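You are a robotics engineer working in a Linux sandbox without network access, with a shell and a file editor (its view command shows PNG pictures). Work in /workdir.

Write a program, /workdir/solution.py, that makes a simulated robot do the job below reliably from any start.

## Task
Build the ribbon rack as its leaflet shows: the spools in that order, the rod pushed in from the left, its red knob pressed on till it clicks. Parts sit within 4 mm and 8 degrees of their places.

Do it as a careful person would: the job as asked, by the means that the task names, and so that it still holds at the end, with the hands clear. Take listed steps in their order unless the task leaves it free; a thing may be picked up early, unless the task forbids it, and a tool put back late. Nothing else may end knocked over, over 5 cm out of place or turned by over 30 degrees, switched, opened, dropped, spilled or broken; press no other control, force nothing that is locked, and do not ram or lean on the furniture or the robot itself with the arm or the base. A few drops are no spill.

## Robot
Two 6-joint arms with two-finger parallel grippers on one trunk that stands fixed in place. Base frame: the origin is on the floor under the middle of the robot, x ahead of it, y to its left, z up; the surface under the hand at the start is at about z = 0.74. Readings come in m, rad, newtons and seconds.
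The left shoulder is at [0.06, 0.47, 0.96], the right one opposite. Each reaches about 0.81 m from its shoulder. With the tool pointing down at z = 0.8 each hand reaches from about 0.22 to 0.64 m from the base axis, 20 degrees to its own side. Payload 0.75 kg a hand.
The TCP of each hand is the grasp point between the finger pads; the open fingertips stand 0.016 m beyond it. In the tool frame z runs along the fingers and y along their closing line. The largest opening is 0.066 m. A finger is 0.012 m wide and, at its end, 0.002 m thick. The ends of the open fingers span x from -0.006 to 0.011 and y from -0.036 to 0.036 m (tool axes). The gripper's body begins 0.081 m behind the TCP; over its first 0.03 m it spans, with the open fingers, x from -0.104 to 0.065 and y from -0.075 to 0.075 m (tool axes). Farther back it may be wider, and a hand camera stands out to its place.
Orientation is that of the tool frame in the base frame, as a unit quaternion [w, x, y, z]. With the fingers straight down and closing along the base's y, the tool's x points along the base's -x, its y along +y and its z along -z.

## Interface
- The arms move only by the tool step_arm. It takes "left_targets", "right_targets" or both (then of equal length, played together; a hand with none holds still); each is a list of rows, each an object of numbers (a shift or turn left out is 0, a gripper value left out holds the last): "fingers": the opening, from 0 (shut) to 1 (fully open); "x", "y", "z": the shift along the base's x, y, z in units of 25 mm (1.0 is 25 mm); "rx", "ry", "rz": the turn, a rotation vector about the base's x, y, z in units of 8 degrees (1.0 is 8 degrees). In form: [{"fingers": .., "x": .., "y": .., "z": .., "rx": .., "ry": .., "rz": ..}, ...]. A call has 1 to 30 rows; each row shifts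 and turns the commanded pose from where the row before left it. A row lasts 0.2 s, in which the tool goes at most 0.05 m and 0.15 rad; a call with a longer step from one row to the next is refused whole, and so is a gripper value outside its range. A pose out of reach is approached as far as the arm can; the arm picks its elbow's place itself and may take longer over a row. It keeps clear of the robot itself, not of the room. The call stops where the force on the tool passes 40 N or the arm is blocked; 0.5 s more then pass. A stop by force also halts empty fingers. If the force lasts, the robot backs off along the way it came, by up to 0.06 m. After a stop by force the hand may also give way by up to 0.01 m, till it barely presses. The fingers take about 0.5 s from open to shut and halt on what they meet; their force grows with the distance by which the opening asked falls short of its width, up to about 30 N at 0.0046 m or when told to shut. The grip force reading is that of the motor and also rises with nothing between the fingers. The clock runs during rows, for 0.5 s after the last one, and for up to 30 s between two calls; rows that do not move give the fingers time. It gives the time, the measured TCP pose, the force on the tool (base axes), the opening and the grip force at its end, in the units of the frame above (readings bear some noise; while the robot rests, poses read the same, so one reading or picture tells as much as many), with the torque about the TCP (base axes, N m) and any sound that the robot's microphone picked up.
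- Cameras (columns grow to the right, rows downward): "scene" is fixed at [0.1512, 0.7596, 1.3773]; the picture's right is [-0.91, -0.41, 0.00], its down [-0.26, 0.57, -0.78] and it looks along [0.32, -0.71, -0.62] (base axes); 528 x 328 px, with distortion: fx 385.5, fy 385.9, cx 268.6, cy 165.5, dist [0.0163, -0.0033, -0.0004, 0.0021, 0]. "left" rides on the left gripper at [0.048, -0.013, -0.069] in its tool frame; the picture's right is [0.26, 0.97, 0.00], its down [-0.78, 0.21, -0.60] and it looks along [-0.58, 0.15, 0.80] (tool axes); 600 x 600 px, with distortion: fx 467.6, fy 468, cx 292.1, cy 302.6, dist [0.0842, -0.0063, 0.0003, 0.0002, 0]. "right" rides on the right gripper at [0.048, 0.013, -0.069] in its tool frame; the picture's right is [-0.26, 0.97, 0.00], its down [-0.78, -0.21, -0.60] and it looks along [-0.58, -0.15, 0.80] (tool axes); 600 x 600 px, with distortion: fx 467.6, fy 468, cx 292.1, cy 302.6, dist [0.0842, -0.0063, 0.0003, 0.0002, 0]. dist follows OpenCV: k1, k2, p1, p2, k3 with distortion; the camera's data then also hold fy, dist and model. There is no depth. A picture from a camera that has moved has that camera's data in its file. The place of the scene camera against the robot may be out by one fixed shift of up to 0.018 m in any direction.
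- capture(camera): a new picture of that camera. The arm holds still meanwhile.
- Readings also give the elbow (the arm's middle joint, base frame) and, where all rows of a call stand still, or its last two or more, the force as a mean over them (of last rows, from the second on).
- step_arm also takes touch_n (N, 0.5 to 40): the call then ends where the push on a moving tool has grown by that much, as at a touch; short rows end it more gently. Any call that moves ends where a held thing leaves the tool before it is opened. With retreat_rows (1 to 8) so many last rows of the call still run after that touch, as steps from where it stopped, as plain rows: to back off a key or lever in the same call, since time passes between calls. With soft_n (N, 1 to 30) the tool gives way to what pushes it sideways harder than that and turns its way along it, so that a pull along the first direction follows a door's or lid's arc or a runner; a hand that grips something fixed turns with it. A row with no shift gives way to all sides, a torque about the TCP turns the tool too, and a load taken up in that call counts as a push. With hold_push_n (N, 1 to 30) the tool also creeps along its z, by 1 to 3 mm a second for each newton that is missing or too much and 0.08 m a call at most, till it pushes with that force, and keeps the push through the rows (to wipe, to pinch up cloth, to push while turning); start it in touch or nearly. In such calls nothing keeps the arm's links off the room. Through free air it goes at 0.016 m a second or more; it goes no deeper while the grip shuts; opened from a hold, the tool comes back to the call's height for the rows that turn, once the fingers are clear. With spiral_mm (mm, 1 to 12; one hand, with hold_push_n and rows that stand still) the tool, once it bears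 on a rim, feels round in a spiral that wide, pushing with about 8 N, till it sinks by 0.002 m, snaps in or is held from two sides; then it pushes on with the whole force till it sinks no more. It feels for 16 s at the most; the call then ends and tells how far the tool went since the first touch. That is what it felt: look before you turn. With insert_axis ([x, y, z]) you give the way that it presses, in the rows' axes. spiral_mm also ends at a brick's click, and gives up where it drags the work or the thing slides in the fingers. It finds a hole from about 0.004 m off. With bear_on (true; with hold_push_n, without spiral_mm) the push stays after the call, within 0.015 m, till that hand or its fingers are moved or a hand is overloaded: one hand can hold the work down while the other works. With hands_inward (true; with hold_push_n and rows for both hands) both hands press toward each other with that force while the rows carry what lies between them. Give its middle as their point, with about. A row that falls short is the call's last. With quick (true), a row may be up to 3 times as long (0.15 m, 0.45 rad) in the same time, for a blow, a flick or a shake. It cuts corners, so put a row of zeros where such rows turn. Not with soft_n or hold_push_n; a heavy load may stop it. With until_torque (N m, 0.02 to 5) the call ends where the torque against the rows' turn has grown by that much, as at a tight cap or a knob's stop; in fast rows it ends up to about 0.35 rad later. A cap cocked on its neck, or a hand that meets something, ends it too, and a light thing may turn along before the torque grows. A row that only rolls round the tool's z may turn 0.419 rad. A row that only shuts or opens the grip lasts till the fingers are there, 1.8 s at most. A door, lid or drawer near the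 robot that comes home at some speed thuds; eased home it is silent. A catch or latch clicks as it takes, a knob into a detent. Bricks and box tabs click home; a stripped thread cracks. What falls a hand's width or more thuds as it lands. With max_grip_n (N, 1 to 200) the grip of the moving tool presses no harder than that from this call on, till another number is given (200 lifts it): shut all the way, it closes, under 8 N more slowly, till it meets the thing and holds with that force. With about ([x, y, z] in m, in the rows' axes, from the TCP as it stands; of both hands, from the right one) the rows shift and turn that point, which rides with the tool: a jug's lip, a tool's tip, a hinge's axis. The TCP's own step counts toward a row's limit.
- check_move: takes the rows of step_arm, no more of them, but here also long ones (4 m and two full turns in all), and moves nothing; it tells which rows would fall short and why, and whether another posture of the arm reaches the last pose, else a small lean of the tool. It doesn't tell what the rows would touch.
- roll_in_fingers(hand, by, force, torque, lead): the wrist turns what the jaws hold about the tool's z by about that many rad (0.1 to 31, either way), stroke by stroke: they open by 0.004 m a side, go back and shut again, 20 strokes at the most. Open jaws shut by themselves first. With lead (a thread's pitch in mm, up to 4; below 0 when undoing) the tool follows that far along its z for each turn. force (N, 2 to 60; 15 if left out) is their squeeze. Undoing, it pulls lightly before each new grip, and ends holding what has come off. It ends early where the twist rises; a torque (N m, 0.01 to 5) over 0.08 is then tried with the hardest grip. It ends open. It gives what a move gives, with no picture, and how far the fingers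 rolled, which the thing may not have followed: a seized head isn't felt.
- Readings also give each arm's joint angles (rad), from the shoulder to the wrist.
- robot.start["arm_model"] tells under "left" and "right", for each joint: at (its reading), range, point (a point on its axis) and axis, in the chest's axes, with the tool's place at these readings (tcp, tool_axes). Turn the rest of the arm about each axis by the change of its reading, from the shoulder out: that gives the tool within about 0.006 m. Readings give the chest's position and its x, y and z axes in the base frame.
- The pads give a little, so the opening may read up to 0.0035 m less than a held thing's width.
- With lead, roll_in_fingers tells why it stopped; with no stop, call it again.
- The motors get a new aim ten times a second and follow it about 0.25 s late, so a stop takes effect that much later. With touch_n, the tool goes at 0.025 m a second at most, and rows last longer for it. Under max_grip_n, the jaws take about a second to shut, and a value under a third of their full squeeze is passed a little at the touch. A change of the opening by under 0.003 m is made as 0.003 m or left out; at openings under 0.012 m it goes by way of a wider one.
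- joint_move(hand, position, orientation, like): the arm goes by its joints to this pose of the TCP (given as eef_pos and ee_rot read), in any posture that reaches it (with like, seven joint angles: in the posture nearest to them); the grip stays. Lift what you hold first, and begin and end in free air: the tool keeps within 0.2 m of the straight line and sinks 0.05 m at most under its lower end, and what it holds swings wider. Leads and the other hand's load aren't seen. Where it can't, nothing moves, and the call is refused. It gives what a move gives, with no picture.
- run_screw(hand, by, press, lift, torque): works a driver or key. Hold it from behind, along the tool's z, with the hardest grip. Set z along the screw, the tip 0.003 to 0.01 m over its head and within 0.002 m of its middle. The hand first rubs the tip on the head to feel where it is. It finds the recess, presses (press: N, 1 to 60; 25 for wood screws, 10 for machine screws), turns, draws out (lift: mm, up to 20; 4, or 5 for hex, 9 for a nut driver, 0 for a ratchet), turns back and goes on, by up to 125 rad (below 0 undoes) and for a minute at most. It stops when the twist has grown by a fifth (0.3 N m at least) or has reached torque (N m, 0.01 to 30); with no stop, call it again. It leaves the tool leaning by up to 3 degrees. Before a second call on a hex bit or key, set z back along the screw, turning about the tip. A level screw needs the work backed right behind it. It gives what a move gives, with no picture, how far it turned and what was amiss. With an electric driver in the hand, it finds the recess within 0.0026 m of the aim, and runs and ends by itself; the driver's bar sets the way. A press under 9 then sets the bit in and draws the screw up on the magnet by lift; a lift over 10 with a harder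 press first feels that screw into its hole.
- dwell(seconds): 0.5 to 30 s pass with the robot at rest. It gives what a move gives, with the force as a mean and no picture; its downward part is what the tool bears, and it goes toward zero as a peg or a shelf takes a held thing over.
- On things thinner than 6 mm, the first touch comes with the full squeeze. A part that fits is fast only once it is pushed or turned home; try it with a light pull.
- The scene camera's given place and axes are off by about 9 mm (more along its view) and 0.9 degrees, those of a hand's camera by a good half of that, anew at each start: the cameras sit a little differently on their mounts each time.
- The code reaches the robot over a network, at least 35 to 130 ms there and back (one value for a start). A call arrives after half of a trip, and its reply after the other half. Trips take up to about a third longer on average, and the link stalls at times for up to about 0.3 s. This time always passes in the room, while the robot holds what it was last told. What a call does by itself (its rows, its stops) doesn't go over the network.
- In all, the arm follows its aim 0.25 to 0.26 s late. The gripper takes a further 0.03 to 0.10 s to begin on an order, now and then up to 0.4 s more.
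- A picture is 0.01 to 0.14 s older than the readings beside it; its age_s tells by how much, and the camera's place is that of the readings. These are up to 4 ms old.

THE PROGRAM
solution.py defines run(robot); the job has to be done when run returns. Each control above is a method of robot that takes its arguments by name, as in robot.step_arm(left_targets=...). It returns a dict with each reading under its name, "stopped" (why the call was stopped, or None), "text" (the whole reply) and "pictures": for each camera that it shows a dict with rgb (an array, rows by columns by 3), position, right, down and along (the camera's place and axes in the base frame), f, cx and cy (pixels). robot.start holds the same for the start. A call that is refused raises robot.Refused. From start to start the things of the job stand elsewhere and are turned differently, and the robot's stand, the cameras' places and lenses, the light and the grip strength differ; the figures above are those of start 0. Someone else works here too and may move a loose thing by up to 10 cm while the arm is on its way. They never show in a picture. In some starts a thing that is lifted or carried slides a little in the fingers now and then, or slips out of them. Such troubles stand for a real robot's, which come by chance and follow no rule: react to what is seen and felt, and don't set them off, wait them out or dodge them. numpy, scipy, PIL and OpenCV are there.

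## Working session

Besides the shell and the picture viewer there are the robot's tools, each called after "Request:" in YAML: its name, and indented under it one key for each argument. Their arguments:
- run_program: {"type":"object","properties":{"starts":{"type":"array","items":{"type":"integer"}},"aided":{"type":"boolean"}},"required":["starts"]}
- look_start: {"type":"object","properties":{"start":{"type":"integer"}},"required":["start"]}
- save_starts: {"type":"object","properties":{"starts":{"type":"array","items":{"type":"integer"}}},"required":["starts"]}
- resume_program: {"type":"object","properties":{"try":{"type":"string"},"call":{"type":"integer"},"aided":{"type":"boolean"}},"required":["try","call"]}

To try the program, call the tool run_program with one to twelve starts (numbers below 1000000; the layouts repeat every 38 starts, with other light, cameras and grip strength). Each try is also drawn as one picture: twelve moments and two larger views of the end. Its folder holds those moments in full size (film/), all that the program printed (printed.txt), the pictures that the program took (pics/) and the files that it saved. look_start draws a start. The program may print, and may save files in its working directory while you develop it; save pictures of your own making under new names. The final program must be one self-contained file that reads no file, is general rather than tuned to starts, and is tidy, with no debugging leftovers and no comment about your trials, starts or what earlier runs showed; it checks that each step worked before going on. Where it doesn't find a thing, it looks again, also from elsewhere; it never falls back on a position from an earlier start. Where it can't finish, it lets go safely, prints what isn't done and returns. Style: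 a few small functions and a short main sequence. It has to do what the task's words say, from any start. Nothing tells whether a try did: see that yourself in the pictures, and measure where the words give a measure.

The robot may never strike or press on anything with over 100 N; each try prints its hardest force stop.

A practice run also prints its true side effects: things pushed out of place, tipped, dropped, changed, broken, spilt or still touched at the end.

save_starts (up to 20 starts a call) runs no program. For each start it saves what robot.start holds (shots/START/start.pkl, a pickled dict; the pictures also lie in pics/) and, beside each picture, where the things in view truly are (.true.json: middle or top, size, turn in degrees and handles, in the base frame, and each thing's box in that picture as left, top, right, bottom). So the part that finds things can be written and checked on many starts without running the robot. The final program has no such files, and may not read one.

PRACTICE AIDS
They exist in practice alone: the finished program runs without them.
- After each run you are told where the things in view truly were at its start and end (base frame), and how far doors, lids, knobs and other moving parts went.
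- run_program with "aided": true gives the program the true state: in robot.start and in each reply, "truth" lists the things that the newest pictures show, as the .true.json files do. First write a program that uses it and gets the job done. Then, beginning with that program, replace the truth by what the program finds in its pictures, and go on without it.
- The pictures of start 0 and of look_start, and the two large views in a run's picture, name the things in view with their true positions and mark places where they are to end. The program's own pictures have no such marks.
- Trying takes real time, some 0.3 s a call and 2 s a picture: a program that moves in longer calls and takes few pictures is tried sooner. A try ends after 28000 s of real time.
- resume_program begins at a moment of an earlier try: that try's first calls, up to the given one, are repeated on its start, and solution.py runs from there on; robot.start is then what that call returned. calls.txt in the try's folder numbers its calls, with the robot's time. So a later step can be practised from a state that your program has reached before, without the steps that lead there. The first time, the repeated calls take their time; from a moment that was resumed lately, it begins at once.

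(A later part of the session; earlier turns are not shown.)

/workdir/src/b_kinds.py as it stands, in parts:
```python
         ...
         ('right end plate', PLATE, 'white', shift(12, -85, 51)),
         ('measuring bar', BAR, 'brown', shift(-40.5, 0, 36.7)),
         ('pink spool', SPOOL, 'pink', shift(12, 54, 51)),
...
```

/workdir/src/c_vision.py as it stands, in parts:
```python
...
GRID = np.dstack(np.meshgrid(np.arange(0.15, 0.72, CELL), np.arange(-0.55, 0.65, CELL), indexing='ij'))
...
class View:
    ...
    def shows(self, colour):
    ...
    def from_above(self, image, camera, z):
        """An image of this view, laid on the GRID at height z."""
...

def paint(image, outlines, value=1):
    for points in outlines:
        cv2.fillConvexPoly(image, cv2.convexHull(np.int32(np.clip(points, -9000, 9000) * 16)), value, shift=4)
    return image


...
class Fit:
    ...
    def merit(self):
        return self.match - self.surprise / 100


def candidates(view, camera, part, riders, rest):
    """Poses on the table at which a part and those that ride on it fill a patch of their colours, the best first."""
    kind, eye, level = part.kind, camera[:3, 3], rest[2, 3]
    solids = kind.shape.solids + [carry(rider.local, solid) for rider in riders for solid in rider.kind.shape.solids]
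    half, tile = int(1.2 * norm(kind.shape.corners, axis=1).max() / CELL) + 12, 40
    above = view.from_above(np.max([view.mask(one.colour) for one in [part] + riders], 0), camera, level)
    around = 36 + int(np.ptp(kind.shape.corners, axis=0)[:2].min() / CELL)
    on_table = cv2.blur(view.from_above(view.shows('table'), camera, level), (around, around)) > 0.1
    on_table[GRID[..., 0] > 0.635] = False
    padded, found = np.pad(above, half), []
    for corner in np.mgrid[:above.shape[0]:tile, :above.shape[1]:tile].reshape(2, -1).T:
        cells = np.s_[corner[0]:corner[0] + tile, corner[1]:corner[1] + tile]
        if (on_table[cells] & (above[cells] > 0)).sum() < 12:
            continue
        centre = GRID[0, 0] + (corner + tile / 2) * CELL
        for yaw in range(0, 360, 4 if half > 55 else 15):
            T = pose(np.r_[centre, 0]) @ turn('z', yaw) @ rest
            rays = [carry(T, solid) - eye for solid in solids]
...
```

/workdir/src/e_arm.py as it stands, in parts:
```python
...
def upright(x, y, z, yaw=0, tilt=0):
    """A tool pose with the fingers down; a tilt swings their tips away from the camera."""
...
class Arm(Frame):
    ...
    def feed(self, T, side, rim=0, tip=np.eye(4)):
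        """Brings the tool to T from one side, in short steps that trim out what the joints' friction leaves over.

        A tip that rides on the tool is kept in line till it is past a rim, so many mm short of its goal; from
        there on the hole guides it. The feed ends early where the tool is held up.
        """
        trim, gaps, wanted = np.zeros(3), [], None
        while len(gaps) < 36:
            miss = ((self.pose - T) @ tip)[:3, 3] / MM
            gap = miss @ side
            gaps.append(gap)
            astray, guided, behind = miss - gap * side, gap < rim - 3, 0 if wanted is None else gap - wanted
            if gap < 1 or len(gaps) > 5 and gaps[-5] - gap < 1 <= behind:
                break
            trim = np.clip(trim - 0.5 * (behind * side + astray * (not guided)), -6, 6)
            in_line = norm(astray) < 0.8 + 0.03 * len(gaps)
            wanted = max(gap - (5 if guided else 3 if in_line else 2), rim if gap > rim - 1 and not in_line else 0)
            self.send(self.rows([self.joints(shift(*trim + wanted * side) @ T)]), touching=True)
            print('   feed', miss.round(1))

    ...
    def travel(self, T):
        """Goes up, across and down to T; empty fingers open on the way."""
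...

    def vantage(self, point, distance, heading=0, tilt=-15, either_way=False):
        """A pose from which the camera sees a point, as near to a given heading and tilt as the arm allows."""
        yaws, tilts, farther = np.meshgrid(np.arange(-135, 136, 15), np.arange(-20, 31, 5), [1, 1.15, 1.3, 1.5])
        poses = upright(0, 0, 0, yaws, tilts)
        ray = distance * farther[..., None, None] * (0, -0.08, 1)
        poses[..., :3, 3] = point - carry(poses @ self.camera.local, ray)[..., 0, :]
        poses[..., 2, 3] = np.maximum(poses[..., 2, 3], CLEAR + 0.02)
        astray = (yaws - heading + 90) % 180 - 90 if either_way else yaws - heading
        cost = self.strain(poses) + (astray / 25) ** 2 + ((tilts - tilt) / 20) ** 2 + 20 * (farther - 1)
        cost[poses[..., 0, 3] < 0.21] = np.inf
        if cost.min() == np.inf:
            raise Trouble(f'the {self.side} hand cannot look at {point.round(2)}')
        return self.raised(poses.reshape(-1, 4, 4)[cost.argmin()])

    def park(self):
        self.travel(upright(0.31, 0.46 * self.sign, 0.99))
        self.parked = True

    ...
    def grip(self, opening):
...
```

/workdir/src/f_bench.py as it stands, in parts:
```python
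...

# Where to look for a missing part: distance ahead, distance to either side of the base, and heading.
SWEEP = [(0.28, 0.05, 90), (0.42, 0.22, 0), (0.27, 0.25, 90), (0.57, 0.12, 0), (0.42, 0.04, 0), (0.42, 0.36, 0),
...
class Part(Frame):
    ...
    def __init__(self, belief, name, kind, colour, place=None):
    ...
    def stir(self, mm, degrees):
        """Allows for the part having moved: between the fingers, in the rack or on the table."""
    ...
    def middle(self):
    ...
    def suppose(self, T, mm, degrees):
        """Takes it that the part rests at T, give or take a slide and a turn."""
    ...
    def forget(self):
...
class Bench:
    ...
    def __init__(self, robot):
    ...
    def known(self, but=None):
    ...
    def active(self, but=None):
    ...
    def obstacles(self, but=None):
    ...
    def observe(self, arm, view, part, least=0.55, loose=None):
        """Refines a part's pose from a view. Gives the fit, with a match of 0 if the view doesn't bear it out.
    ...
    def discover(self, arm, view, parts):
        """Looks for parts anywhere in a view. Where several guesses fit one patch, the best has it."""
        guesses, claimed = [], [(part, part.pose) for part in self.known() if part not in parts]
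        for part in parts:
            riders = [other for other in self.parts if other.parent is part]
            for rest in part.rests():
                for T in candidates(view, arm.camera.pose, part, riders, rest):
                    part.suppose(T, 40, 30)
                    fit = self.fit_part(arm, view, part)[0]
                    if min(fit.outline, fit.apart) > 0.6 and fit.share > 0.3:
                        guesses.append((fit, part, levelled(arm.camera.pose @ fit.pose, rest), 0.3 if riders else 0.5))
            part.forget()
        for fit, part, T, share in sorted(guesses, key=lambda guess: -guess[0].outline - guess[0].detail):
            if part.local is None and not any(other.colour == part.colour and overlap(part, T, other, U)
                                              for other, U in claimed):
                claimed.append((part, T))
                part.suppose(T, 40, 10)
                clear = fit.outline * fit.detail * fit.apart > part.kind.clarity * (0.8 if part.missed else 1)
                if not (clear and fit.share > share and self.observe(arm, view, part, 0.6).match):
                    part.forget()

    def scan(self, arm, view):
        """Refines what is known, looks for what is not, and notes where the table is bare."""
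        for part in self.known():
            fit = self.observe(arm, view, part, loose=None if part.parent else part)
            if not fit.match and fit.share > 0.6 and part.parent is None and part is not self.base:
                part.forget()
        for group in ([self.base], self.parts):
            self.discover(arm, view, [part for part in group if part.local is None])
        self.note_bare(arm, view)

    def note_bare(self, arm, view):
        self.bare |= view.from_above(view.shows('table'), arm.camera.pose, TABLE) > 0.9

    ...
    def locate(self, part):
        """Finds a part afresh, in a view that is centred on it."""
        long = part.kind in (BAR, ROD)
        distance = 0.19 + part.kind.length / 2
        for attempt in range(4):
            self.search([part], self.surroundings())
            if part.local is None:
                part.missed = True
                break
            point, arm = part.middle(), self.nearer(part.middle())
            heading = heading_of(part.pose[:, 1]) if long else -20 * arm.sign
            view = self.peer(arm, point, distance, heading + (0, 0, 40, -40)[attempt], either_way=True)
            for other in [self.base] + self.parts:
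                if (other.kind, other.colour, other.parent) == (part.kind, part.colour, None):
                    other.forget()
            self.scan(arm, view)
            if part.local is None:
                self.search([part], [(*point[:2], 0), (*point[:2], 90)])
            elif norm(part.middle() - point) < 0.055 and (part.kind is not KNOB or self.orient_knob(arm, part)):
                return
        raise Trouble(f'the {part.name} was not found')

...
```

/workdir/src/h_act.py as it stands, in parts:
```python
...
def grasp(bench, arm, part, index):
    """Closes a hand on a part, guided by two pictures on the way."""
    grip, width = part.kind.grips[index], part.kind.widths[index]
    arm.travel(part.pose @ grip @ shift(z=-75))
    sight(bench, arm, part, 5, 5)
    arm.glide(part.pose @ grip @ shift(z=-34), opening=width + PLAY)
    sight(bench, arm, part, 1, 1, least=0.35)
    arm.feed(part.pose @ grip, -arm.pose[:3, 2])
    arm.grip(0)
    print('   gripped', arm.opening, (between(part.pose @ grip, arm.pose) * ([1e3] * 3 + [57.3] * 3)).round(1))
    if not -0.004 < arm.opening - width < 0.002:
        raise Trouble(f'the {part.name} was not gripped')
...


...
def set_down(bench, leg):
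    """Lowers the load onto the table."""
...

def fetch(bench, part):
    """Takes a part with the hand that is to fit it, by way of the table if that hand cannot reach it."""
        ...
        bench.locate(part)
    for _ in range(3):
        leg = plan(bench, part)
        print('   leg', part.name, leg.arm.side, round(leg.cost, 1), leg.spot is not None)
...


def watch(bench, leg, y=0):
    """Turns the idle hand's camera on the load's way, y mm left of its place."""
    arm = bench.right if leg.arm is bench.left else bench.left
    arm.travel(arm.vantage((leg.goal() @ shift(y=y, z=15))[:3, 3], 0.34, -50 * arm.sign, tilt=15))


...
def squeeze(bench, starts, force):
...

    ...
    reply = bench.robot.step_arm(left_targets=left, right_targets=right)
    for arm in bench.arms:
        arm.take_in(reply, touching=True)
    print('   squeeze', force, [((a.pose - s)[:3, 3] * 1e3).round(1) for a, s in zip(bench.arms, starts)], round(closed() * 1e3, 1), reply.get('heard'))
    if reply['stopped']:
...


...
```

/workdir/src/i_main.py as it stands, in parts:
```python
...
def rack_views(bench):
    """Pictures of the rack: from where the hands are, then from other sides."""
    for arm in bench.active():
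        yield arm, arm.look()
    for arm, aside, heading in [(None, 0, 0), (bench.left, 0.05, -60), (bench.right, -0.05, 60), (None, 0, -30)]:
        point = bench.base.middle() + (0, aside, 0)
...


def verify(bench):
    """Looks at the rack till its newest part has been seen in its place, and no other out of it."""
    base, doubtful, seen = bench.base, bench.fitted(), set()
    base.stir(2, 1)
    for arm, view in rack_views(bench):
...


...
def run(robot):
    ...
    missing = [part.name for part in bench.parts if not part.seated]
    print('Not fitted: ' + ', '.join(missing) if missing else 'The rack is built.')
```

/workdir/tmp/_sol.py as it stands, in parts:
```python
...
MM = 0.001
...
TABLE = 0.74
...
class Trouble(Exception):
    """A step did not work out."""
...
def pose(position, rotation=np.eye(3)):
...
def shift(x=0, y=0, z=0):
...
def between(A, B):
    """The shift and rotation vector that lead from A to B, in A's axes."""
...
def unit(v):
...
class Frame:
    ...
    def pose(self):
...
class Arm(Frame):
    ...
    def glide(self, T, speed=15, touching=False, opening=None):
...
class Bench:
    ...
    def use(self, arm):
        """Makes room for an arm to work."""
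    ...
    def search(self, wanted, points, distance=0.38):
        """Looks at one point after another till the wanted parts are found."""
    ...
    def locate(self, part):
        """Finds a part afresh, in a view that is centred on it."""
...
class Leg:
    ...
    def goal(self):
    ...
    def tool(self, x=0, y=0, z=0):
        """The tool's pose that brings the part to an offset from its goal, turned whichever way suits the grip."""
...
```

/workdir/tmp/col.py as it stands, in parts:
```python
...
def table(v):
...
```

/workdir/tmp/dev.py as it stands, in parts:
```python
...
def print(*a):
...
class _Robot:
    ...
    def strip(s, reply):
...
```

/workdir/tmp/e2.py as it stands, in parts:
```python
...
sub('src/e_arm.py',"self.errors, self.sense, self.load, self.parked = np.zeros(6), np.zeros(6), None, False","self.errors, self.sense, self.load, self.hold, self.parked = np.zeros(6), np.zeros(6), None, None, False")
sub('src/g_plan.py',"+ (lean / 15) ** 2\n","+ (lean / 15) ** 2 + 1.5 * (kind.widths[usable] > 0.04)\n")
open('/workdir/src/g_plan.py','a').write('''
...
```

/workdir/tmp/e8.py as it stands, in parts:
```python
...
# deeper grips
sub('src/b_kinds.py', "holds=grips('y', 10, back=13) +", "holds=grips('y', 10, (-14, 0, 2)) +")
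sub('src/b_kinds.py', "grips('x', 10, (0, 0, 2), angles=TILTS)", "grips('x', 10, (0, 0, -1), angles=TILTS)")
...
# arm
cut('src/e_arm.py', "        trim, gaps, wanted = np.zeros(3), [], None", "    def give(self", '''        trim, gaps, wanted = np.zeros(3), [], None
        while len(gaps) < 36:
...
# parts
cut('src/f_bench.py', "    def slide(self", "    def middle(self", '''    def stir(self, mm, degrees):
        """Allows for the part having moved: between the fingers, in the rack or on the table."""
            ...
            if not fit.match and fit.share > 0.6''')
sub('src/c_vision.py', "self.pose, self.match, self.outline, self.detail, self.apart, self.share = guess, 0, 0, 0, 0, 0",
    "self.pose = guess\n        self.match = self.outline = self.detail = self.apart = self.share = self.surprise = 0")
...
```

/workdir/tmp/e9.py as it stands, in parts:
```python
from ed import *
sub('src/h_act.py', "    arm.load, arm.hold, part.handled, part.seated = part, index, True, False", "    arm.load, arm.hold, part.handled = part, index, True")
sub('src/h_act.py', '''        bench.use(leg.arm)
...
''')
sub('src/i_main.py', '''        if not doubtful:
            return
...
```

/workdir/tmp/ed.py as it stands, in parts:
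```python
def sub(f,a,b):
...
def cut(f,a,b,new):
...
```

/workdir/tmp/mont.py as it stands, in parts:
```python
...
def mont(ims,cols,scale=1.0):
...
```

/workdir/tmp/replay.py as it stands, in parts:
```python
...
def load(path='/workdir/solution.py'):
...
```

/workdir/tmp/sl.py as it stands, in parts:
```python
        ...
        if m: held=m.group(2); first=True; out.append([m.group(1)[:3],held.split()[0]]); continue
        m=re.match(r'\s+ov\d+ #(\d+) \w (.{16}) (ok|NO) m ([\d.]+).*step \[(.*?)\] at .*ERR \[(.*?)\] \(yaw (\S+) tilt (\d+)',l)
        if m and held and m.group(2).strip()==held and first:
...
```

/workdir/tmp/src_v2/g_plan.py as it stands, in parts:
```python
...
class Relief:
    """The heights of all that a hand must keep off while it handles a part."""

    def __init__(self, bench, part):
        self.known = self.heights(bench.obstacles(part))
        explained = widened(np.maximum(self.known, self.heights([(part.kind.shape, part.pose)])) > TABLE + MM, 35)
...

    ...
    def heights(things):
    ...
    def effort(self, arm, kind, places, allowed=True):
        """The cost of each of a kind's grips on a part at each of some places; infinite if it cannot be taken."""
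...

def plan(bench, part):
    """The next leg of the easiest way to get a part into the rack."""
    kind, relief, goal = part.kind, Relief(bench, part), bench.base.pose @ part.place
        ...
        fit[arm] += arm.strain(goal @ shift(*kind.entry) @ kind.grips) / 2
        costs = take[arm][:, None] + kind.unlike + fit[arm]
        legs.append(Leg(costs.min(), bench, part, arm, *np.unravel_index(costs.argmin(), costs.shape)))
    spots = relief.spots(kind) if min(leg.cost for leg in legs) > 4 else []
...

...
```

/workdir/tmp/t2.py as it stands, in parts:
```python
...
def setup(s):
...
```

```bash
cd /workdir; for s in 0 1 3 5 8 9 13 15 22 25 27; do echo -n "$s: "; awk '/== press/{p=1} p&&/ov[0-9]+ .* r knob/{l=$1" "$6" "$7; e=$0; sub(/.*ERR/,"",e)} p&&/ov[0-9]+ .* r (base|right end)/{b=$0; sub(/.*ERR/,"",b)} p&&/^   on /{print l, "knobERR", substr(e,1,18), "rackERR", substr(b,1,18), $0}' runs/025_start$s/log.txt; grep -E "squeeze .*snap" runs/025_start$s/log.txt | sed 's/array//g'; done; python3 - <<'EOF'
import sys,cv2,re
sys.path.insert(0,'/workdir/tmp')
from mont import mont
ims=[]
for s in (0,1,3,8,13,25):
    t=open(f'runs/025_start{s}/log.txt').read(); t=t[t.index('== press'):t.index('\n   on ',t.index('== press'))]
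    n=int(re.findall(r'ov(\d+)',t)[-1]); ims.append(cv2.imread(f'runs/025_start{s}/ov_{n:03d}.jpg'))
cv2.imwrite('tmp/a.png',mont(ims,3,0.8))
EOF
```

```text
0: ov143 m 0.79 knobERR  [-2.9  1.9  0.6]  rackERR  [-2.3  2.1  0.6]     on [ 3.4 -4.3  1. ]
   squeeze 14 [([ 2.5, -0.2,  1.2]), ([0.1, 3. , 1.6])] 3.3 snap
1: ov121 m 0.89 knobERR  [-2.   2.4 -1.2]  rackERR  [-2.3  1.7 -0.5]     on [ 1.8 -5.7  0.3]
   squeeze 14 [([ 0.9, -1.6,  0.5]), ([-1.5,  4.6,  0.9])] 6.2 snap
3: ov138 m 0.83 knobERR  [-1.7 -1.4  0. ]  rackERR  [-1.8 -0.7 -0.9]     on [ 1.5 -1.2  3.3]
   squeeze 14 [([ 1.1, -0.1,  0. ]), ([4.5, 0.5, 4. ])] 0.6 snap
5: ov133 m 0.85 knobERR  [-7.4 -1.7 -0.2]  rackERR  [-6.6 -2.2  0.1]     on [ 0.2 -3.8  0.7]
   squeeze 14 [([ 2. , -1.7,  1.6]), ([1.2, 2.4, 2.2])] 4.1 snap
8: ov122 m 0.90 knobERR  [ 4.9  2.2 -0.2]  rackERR  [ 5.6  1.6 -0.8]     on [ 0.8 -7.1 -0.1]
   squeeze 12 [([ 7.4, -3.7,  3.9]), ([-1.9,  5.1,  1.1])] 9.0 snap
9: ov124 m 0.73 knobERR  [-5.2  0.5 -0.2]  rackERR  [-6.2  0.6  0.2]     on [ 1.  -3.8  0.6]
   squeeze 14 [([-1.2, -1. ,  0. ]), ([1.4, 1.8, 2.9])] 2.8 snap
13: ov119 m 0.89 knobERR  [-1.   5.   0.1]  rackERR  [-1.4  5.3  0.2]     on [-0.3 -3.5  0.7]
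   squeeze 14 [([ 3.4, -1. ,  1.9]), ([0.6, 1.3, 2. ])] 2.4 snap
15: ov135 m 0.71 knobERR  [-2.  -0.7 -0.4]  rackERR  [-2.5 -1.5 -0.1]     on [-0.1 -2.3  1.2]
   squeeze 14 [([1. , 0.2, 0.7]), ([0.2, 1.8, 2.2])] 1.6 snap
22: ov129 m 0.89 knobERR  [ 1.4 -3.6 -0.3]  rackERR  [ 1.9 -3.3 -0.1]     on [ 0.9 -3.2  1. ]
   squeeze 14 [([ 1.1, -1.3,  2.1]), ([1.6, 1.8, 1.1])] 3.0 snap
25: ov128 m 0.71 knobERR  [ 3.3 -3.2  0.1]  rackERR  [ 1.8 -2.6 -0.9]     on [ 3.1 -1.2  1.5]
   squeeze 14 [([0.5, 0.3, 0.4]), ([2.5, 1. , 1.9])] 0.7 snap
27: ov132 m 0.78 knobERR  [ 0.4 -0.6  0.4]  rackERR  [ 1.  -0.5  0.5]     on [-0.1 -2.8  0.7]
   squeeze 14 [([0.2, 0. , 0.3]), ([1.7, 1.9, 2.7])] 1.9 snap
```

View /workdir/tmp/a.png

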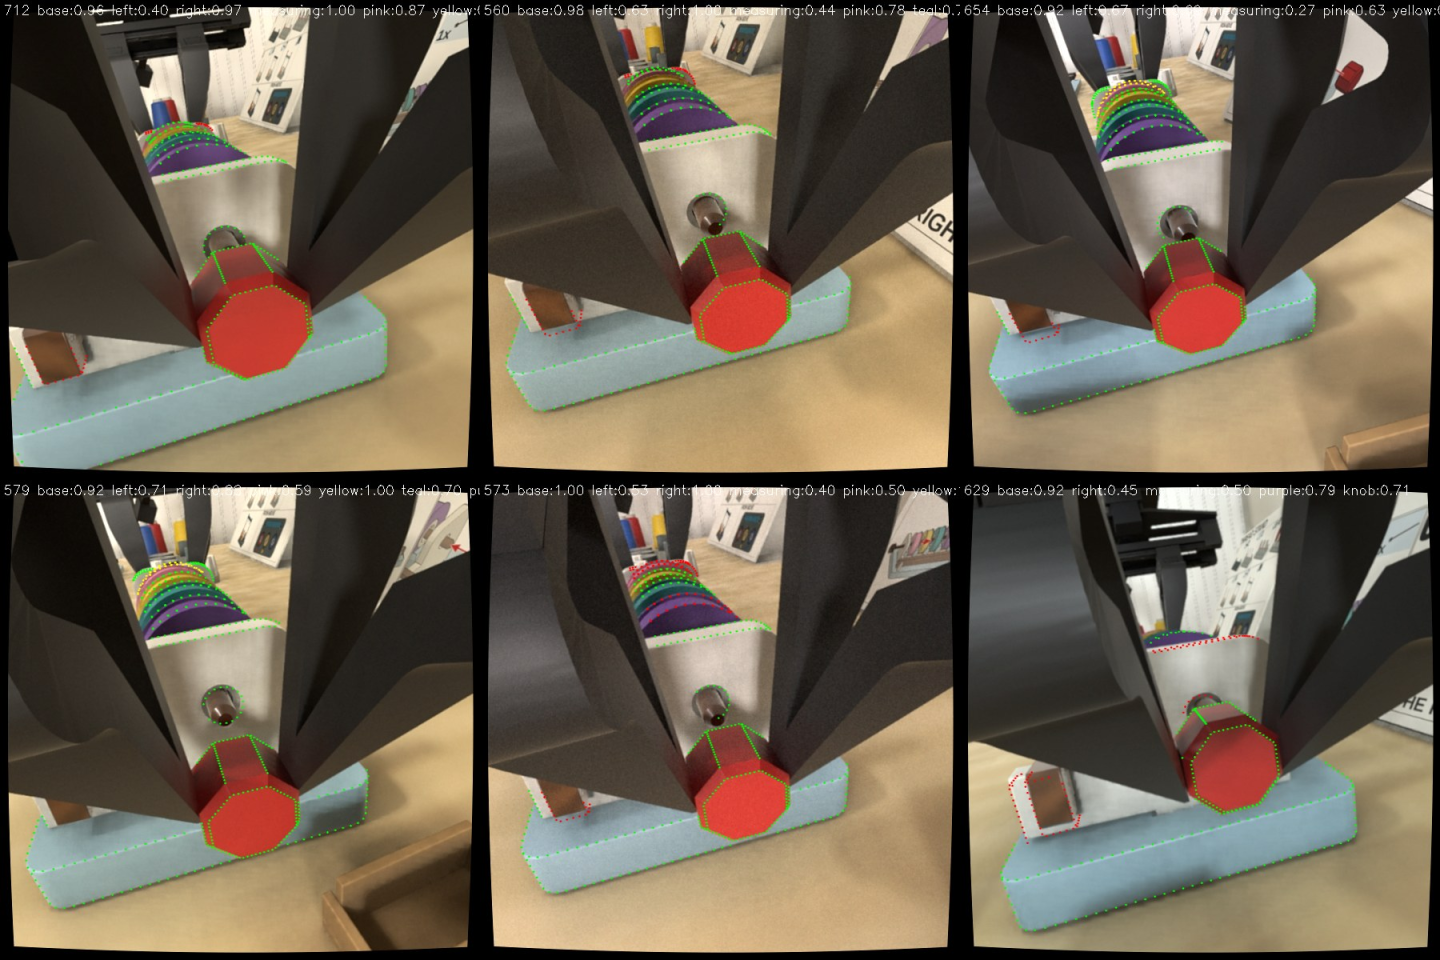

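```bash
cd /workdir; python3 - <<'EOF'
import sys,cv2,re
sys.path.insert(0,'/workdir/tmp')
from mont import mont
ims=[]
for s in (1,13):
    t=open(f'runs/025_start{s}/log.txt').read(); t=t[t.index('== press'):t.index('\n   on ',t.index('== press'))]
    n=int(re.findall(r'ov(\d+)',t)[-1]); ims.append(cv2.resize(cv2.imread(f'runs/025_start{s}/ov_{n:03d}.jpg')[300:500,0:200],(600,600),interpolation=cv2.INTER_CUBIC))
for s in (1,13,3,5):
    t=open(f'runs/025_start{s}/log.txt').read(); t=t[t.index('measuring bar tcp'):]; t=t[:t.index('== locate')]
    l=re.findall(r'ov(\d+) #\d+ (\w) measuring.*',t); print(l)
    ims.append(cv2.imread(f'runs/025_start{s}/ov_{int(l[-1][0]):03d}.jpg'))
cv2.imwrite('tmp/a.png',mont(ims,3,0.8))
EOF
```

```text
[('37', 'l'), ('38', 'r'), ('39', 'l'), ('40', 'r'), ('41', 'l'), ('42', 'r'), ('43', 'l')]
[('36', 'l'), ('37', 'r'), ('38', 'l'), ('39', 'r'), ('40', 'l'), ('41', 'r'), ('42', 'l')]
[('42', 'r'), ('43', 'l'), ('44', 'r'), ('45', 'l'), ('46', 'r'), ('47', 'l'), ('48', 'r'), ('49', 'l'), ('50', 'r'), ('51', 'l'), ('52', 'r'), ('53', 'l'), ('54', 'r'), ('55', 'l'), ('56', 'l')]
[('41', 'r'), ('42', 'l'), ('43', 'r'), ('44', 'l'), ('45', 'r'), ('46', 'l'), ('47', 'l')]
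```

View /workdir/tmp/a.png

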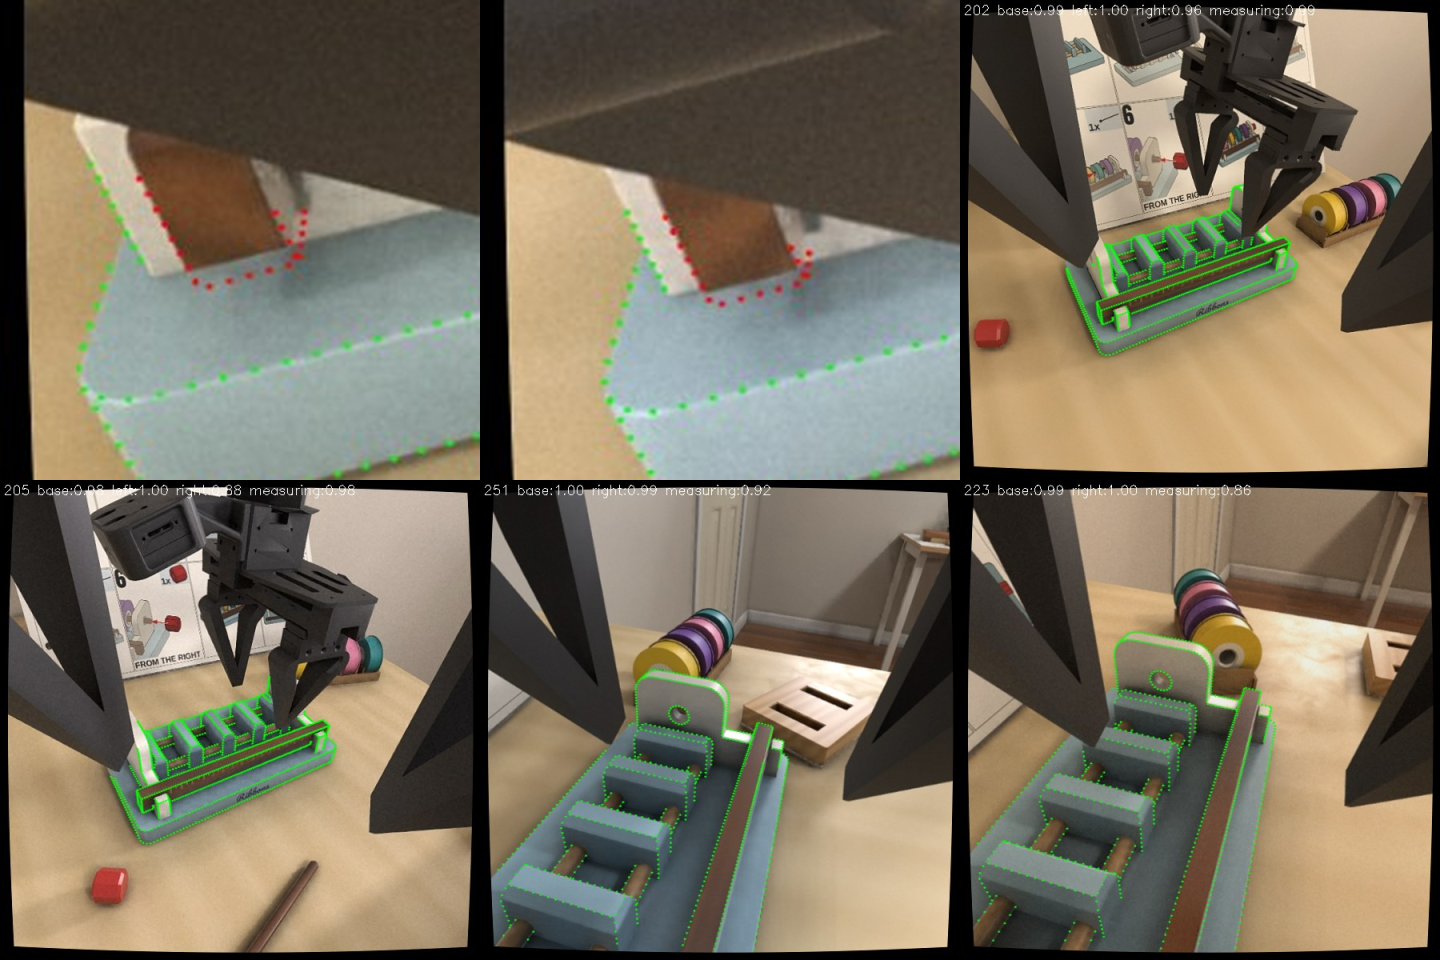

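```bash
cd /workdir/tmp; cat > mv.py <<'EOF'
"""things that moved while no hand was near"""
import pickle,sys,numpy as np
for run in sys.argv[1:]:
    L=pickle.load(open(run+'/log.pkl','rb')); last={}
    for i,(n,kw,r) in enumerate(L):
        hands=[np.array(r[s+'_eef_pos']) for s in('left','right') if s+'_eef_pos' in r]
        for k,v in last.items():
            if any(np.linalg.norm(h-v[0])<0.11 and h[2]<0.83 for h in hands): v[2]=True
        if n in('capture','start'):
            for t in r.get('truth') or []:
                k=t['name']; c=np.array(t['centre'])
                if k in('end plate','ribbon spool','spool pin','cone holder'): continue
                if k in last and not last[k][2] and np.linalg.norm(c-last[k][0])>0.008 and c[2]<0.77: print(run[-12:],k,last[k][1],i,last[k][0],c)
                last[k]=[c,i,False]
EOF
python3 mv.py ../runs/02[145]_start*
```

```text
/024_start13 ribbon rack base 153 155 [ 0.444 -0.055  0.796] [ 0.442 -0.069  0.762]
s/024_start8 ribbon rack base 785 795 [ 0.391 -0.069  0.772] [0.434 0.104 0.762]
s/024_start8 rod knob 707 799 [0.411 0.146 0.751] [0.394 0.217 0.751]
```

```bash
cd /workdir/tmp; cat > e10.py <<'EOF'
from ed import *
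sub('src/b_kinds.py', "shift(-40.5, 0, 36.7)", "shift(-40, 0, 36.2)")
# table outline
sub('src/c_vision.py', '''    on_table[GRID[..., 0] > 0.635] = False
''', '''    on_table &= view.table_top(camera) & (GRID[..., 0] < 0.635)
''')
sub('src/c_vision.py', '''

def paint(image''', '''
    def table_top(self, camera):
        """The cells of the GRID that lie within the table's edges, as far as this view shows them."""
        bare = cv2.erode(self.from_above(self.shows('table'), camera, TABLE), np.ones((5, 5))) > 0.5
        return paint(np.zeros(bare.shape), [np.argwhere(bare)[:, ::-1]]) > 0 if bare.any() else bare


def paint(image''')
sub('src/c_vision.py', "        return self.match - self.surprise / 100", "        return (self.match + self.detail) / 2 - self.surprise / 100")
cut('src/f_bench.py', "    def scan(self", "        for group in", '''    def scan(self, arm, view):
        """Refines what is known, looks for what is not, and notes where the table is bare.

        Rod and bar look alike, so while one of them is missing, the other is judged anew in each view.
        """
        for part in self.known():
            fit = self.observe(arm, view, part, loose=None if part.parent else part)
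            rival = any(other.local is None and other.colour == part.colour and other.kind is not part.kind
                        for other in self.parts)
            if part.parent is None and part is not self.base and fit.share > 0.6 and (rival or not fit.match):
                part.forget()
''')
sub('src/f_bench.py', "if (other.kind, other.colour, other.parent) == (part.kind, part.colour, None):", "if other.colour == part.colour and other.parent is None:")
sub('src/f_bench.py', '''                    part.suppose(T, 40, 30)
''', '''                    part.suppose(T, 40, 30)
                    if self.base.local is not None and norm(part.middle() - self.base.middle()) > WORK_AREA:
                        continue
''')
sub('src/f_bench.py', "# Where to look for a missing part", "WORK_AREA = 0.48    # things farther than this from the base belong to other kits\n# Where to look for a missing part")
# feed
sub('src/e_arm.py', '''            if gap < 1 or len(gaps) > 5 and gaps[-5] - gap < 1 <= behind:
''', '''            stalled = len(gaps) > 4 and gaps[-4] - gap < 0.7
            if gap < 1 or stalled and (gap < 2.5 or trim @ side < -4.5):
''')
sub('src/h_act.py', '''    arm.grip(0)
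''', '''    if norm(between(part.pose @ grip, arm.pose)[:3]) > 6 * MM:
        raise Trouble(f'the fingers did not get round the {part.name}')
    arm.grip(0)
''')
sub('src/h_act.py', '''        for _ in range(3):
            arm.feed(leg.tool(z=-2)''', '''        for _ in range(2):
            arm.feed(leg.tool(z=-2)''')
# clearance of the watcher
sub('src/e_arm.py', '''either_way=False):
        """A pose from which the camera sees a point, as near to a given heading and tilt as the arm allows."""''', '''either_way=False, shun=None):
        """A pose from which the camera sees a point, as near to a given heading and tilt as the arm allows.

        It keeps its distance from a hand whose pose is given as shun.
        """''')
sub('src/e_arm.py', '''        cost[poses[..., 0, 3] < 0.21] = np.inf
''', '''        cost[poses[..., 0, 3] < 0.21] = np.inf
        if shun is not None:
            apart = norm(((poses - shun) @ shift(z=-95))[..., :3, 3], axis=-1)
            cost += (np.maximum(0, 0.235 - apart) / 0.012) ** 2
''')
sub('src/h_act.py', '''    arm.travel(arm.vantage((leg.goal() @ shift(y=y, z=15))[:3, 3], 0.34, -50 * arm.sign, tilt=15))''',
 '''    point = (leg.goal() @ shift(y=y, z=15))[:3, 3]
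    arm.travel(arm.vantage(point, 0.34, -50 * arm.sign, tilt=15, shun=leg.arm.pose))''')
sub('src/e_arm.py', '''    def park(self):
        self.travel(upright(0.31, 0.46 * self.sign, 0.99))''', '''    def park(self, aside=0.46):
        self.travel(upright(0.31, aside * self.sign, 0.99))''')
sub('src/i_main.py', '''    for arm in bench.active():
        with suppress(Trouble):
            arm.park()''', '''    for arm in bench.arms:
        with suppress(Trouble):
            arm.park(aside=0.2)''')
EOF
python3 e10.py && cd .. && ./mk.sh && timeout 500 python3 tmp/replay.py runs/025_start31 2>&1 | tail -4;  grep -E "measuring|rod " tmp/rp/log.txt | cut -c1-170 | head -20
```

```text
1697 solution.py
!! 125 step_arm None []
CAMERA MISMATCH at 156
calls 154 clock 263.8 real 68 cpu 64
end of log
   ov0 #0 l rod              ok m 0.98 d 0.98 sh 0.59 su 0 step [-0.   0.   0.4 -0.  -0.1  0. ] at [362.7  -5.1 747.7] yaw -83.5
   ov1 #0 r rod              ok m 0.67 d 0.56 sh 0.67 su 1 step [-5.  -0.2 -3.5 -0.1 -0.5 -0. ] at [370.8  -2.5 747.7] yaw -82.4
   ov1 #0 r rod              ok m 0.72 d 0.78 sh 0.63 su 0 step [ 2.5 -1.3  0.2 -0.  -0.  -0.5] at [367.1  11.  747.7] yaw -83.0
   ov4 #7 l measuring bar    ok m 0.71 d 0.81 sh 1.00 su 0 step [-0.   0.  -0.1 -0.   0.2 -0. ] at [371.4 251.9 749. ] yaw 100.9 ERR [  5.4 241.9  -0. ] (yaw 99.0 tilt 0)
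   ov5 #9 l measuring bar    ok m 0.73 d 0.93 sh 0.75 su 2 step [ 0.  -0.3 -0.1  0.1 -0.1 -0.3] at [370.6 251.2 749. ] yaw 100.7 ERR [  4.6 241.2  -0. ] (yaw 99.0 tilt 0)
   ov5 #9 l rod              ok m 0.73 d 0.70 sh 1.00 su 2 step [ 0.7  0.2  0.2 -0.1 -0.   0.3] at [361.7   8.8 747.8] yaw -81.5 ERR [  -9.3 -242.2   -0.2] (yaw 103.0 til
   ov7 #14 r rod              NO m 0.22 d 0.41 sh 0.38 su 0 step [-0.1 -0.1 -0.  -0.   0.  -0. ] at [364.7  11.1 747.9] yaw -81.1 ERR [  -6.3 -239.9   -0.1] (yaw 103.0 ti
   ov8 #16 r measuring bar    NO m 0.52 d 0.66 sh 1.00 su 8 step [ 1.2  0.3  2.1  0.3  0.2 -0.2] at [372.1 254.  748.9] yaw 101.1 ERR [  6.1 244.   -0.1] (yaw 99.0 tilt 0
   ov8 #16 r rod              ok m 0.79 d 0.80 sh 1.00 su 3 step [-0.4  0.1 -0.  -0.1 -0.  -0.3] at [365.1  11.4 748. ] yaw -81.2 ERR [  -5.9 -239.6   -0. ] (yaw 103.0 ti
   ov8 #16 r rod              ok m 1.00 d 0.96 sh 1.00 su 0 step [-0.   0.   0.3  0.2  0.  -0. ] at [371.4 248.1 747.5] yaw 101.1 ERR [ 0.4 -2.9 -0.5] (yaw 103.0 tilt 92)
   ov23 #103 r rod              ok m 1.00 d 0.94 sh 0.91 su 1 step [ 0.6  1.3  2.   0.3 -0.1 -0.1] at [371.1 248.8 747.4] yaw 101.0 ERR [ 0.1 -2.2 -0.6] (yaw 103.0 tilt 9
   ov23 #103 r rod              ok m 1.00 d 0.95 sh 0.91 su 0 step [-0.   0.   0.2  0.1  0.  -0. ] at [371.4 248.2 747.6] yaw 100.9 ERR [ 0.4 -2.8 -0.4] (yaw 103.0 tilt 9
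   ov23 #103 r measuring bar    ok m 0.93 d 0.97 sh 1.00 su 0 step [ 0.1 -0.1 -0.2 -0.   0.   0. ] at [363.7   6.9 749. ] yaw 98.8 ERR [-2.3 -3.1 -0. ] (yaw 99.0 tilt 0)
   ov24 #105 r measuring bar    ok m 0.67 d 0.87 sh 0.19 su 0 step [-0.1  0.4  0.1  0.   0.  -0. ] at [363.7   7.4 749. ] yaw 98.7 ERR [-2.3 -2.6 -0. ] (yaw 99.0 tilt 0)
   == locate #151 t=253 measuring bar
```

```bash
cd /workdir/tmp; cat > e11.py <<'EOF'
from ed import *
cut('src/f_bench.py', "        Rod and bar look alike", "        for group in", '''        Rod and bar look alike: they serve as no landmarks, and while one is missing the other is judged anew.
        """
        for part in self.known():
            loose = part.parent is None and part is not self.base
            rivals = [other for other in self.parts if other.colour == part.colour and other.kind is not part.kind]
            if loose and rivals:
                part.stir(3, 2)
            fit = self.observe(arm, view, part, loose=None if part.parent else part)
            if loose and fit.share > 0.6 and (not fit.match or any(other.local is None for other in rivals)):
                part.forget()
''')
sub('src/g_plan.py', '''    def __init__(self, bench, part):
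        self.known = self.heights(bench.obstacles(part))''', '''    def __init__(self, bench, part, more=()):
        self.known = self.heights(bench.obstacles(part) + list(more))''')
EOF
python3 e11.py; cat > t3.py <<'EOF'
from t2 import *
for s in range(38):
    b=setup(s); out=[]
    for i,p in enumerate(b.parts):
        if p.local is None: continue
        built=[(o.kind.shape,b.base.pose@o.place) for o in b.parts[:i]]
        r=[]
        for more in ((),built):
            R=Relief(b,p,more); c=np.array([R.effort(a,p.kind,p.pose[None])[0] for a in b.arms]); r+=[c.min(),np.isfinite(c).sum()]
        if r[2]>r[0]+0.3 or r[3]<8 or r[0]>4: out.append('%s %.1f(%d)->%.1f(%d)'%(p.name.split()[0],*r))
    if out: print(s,' | '.join(out))
EOF
python3 t3.py
```

```text
34 pink 3.9(7)->3.9(7) | teal 3.0(10)->3.0(5) | purple 5.5(3)->inf(0)
```

```bash
cd /workdir/tmp; cat > e12.py <<'EOF'
from ed import *
sub('src/g_plan.py', '''def plan(bench, part):
    """The next leg of the easiest way to get a part into the rack."""''', '''def shut_off(bench, part):
    """Whether no hand could get at a part where it lies, once the parts before it are in the rack."""
    built = [(other.kind.shape, bench.base.pose @ other.place) for other in bench.parts[:bench.parts.index(part)]]
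    relief = Relief(bench, part, built)
    return all(np.isinf(relief.effort(arm, part.kind, part.pose[None])).all() for arm in bench.arms)


def plan(bench, part, its_turn=True):
    """The next leg of the easiest way to get a part into the rack; before its turn, that ends on the table."""''')
sub('src/g_plan.py', "        costs = take[arm][:, None] + kind.unlike + fit[arm]\n", "        costs = take[arm][:, None] + kind.unlike + fit[arm] + (0 if its_turn else np.inf)\n")
cut('src/h_act.py', "def fetch(", "def watch(", '''def pick_up(bench, leg):
    """Takes a part and lifts it; out of the rack, it is drawn the way that it went in."""
    arm, part, entry = leg.arm, leg.part, leg.part.kind.entry
    print('   leg', part.name, leg.arm.side, round(leg.cost, 1), leg.spot is not None)
    way = bench.base.pose[:3, :3] @ (entry + 12 * unit(entry)) if part.parent else (0, 0, 30)
    bench.use(arm)
    grasp(bench, arm, part, leg.take)
    arm.glide(shift(*way) @ arm.pose, speed=8)


def fetch(bench, part):
    """Takes a part with the hand that is to fit it, by way of the table if that hand cannot reach it."""
    if part.parent is None:
        bench.locate(part)
    for _ in range(3):
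        leg = plan(bench, part)
        pick_up(bench, leg)
        if leg.spot is None:
            return leg
        set_down(bench, leg)
    raise Trouble(f'the {part.name} could not be passed to the hand that fits it')


def fetch_early(bench):
    """Brings to the front the parts that the growing rack would shut off."""
    for part in bench.parts:
        if part.local is not None and shut_off(bench, part):
            bench.locate(part)
            if shut_off(bench, part):
                leg = plan(bench, part, its_turn=False)
                pick_up(bench, leg)
                set_down(bench, leg)


''')
sub('src/i_main.py', '''                verify(bench)
            part = next_part''', '''                verify(bench)
            else:
                fetch_early(bench)
            part = next_part''')
EOF
python3 e12.py; cd ..; ./mk.sh; cat > tmp/sm.py <<'EOF'
"""sm.py RUNS: condensed log of events"""
import sys,re
for run in sys.argv[1:]:
    print('#####',run); cur=''; last=''
    for l in open(run+'/log.txt'):
        l=l.rstrip()
        m=re.match(r'\s+== (\w+) #(\d+) t=\d+ ?(.*)',l)
        if m: cur=f'{m.group(1)} #{m.group(2)} {m.group(3)[:18]}'
        if re.match(r'\s+jolt',l): last=l.strip(); continue
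        if last and re.match(r'\s+ov',l):
            st=[float(x) for x in re.search(r'step \[(.*?)\]',l).group(1).split()]
            if max(map(abs,st))>3.5: print('  ',cur,'|',last,'|',re.sub(r' +',' ',l.strip())[:100])
            last=''
        if not l.startswith('   ') and not l.startswith(('calls','The rack is b')) and 'snap' not in l: print('  ',cur,'|',l[:100])
EOF
timeout 200 python3 tmp/replay.py runs/025_start1 2>&1 | tail -3
```

```text
1725 solution.py
CAMERA MISMATCH at 123
calls 107 clock 201.9 real 52 cpu 52
end of log
```

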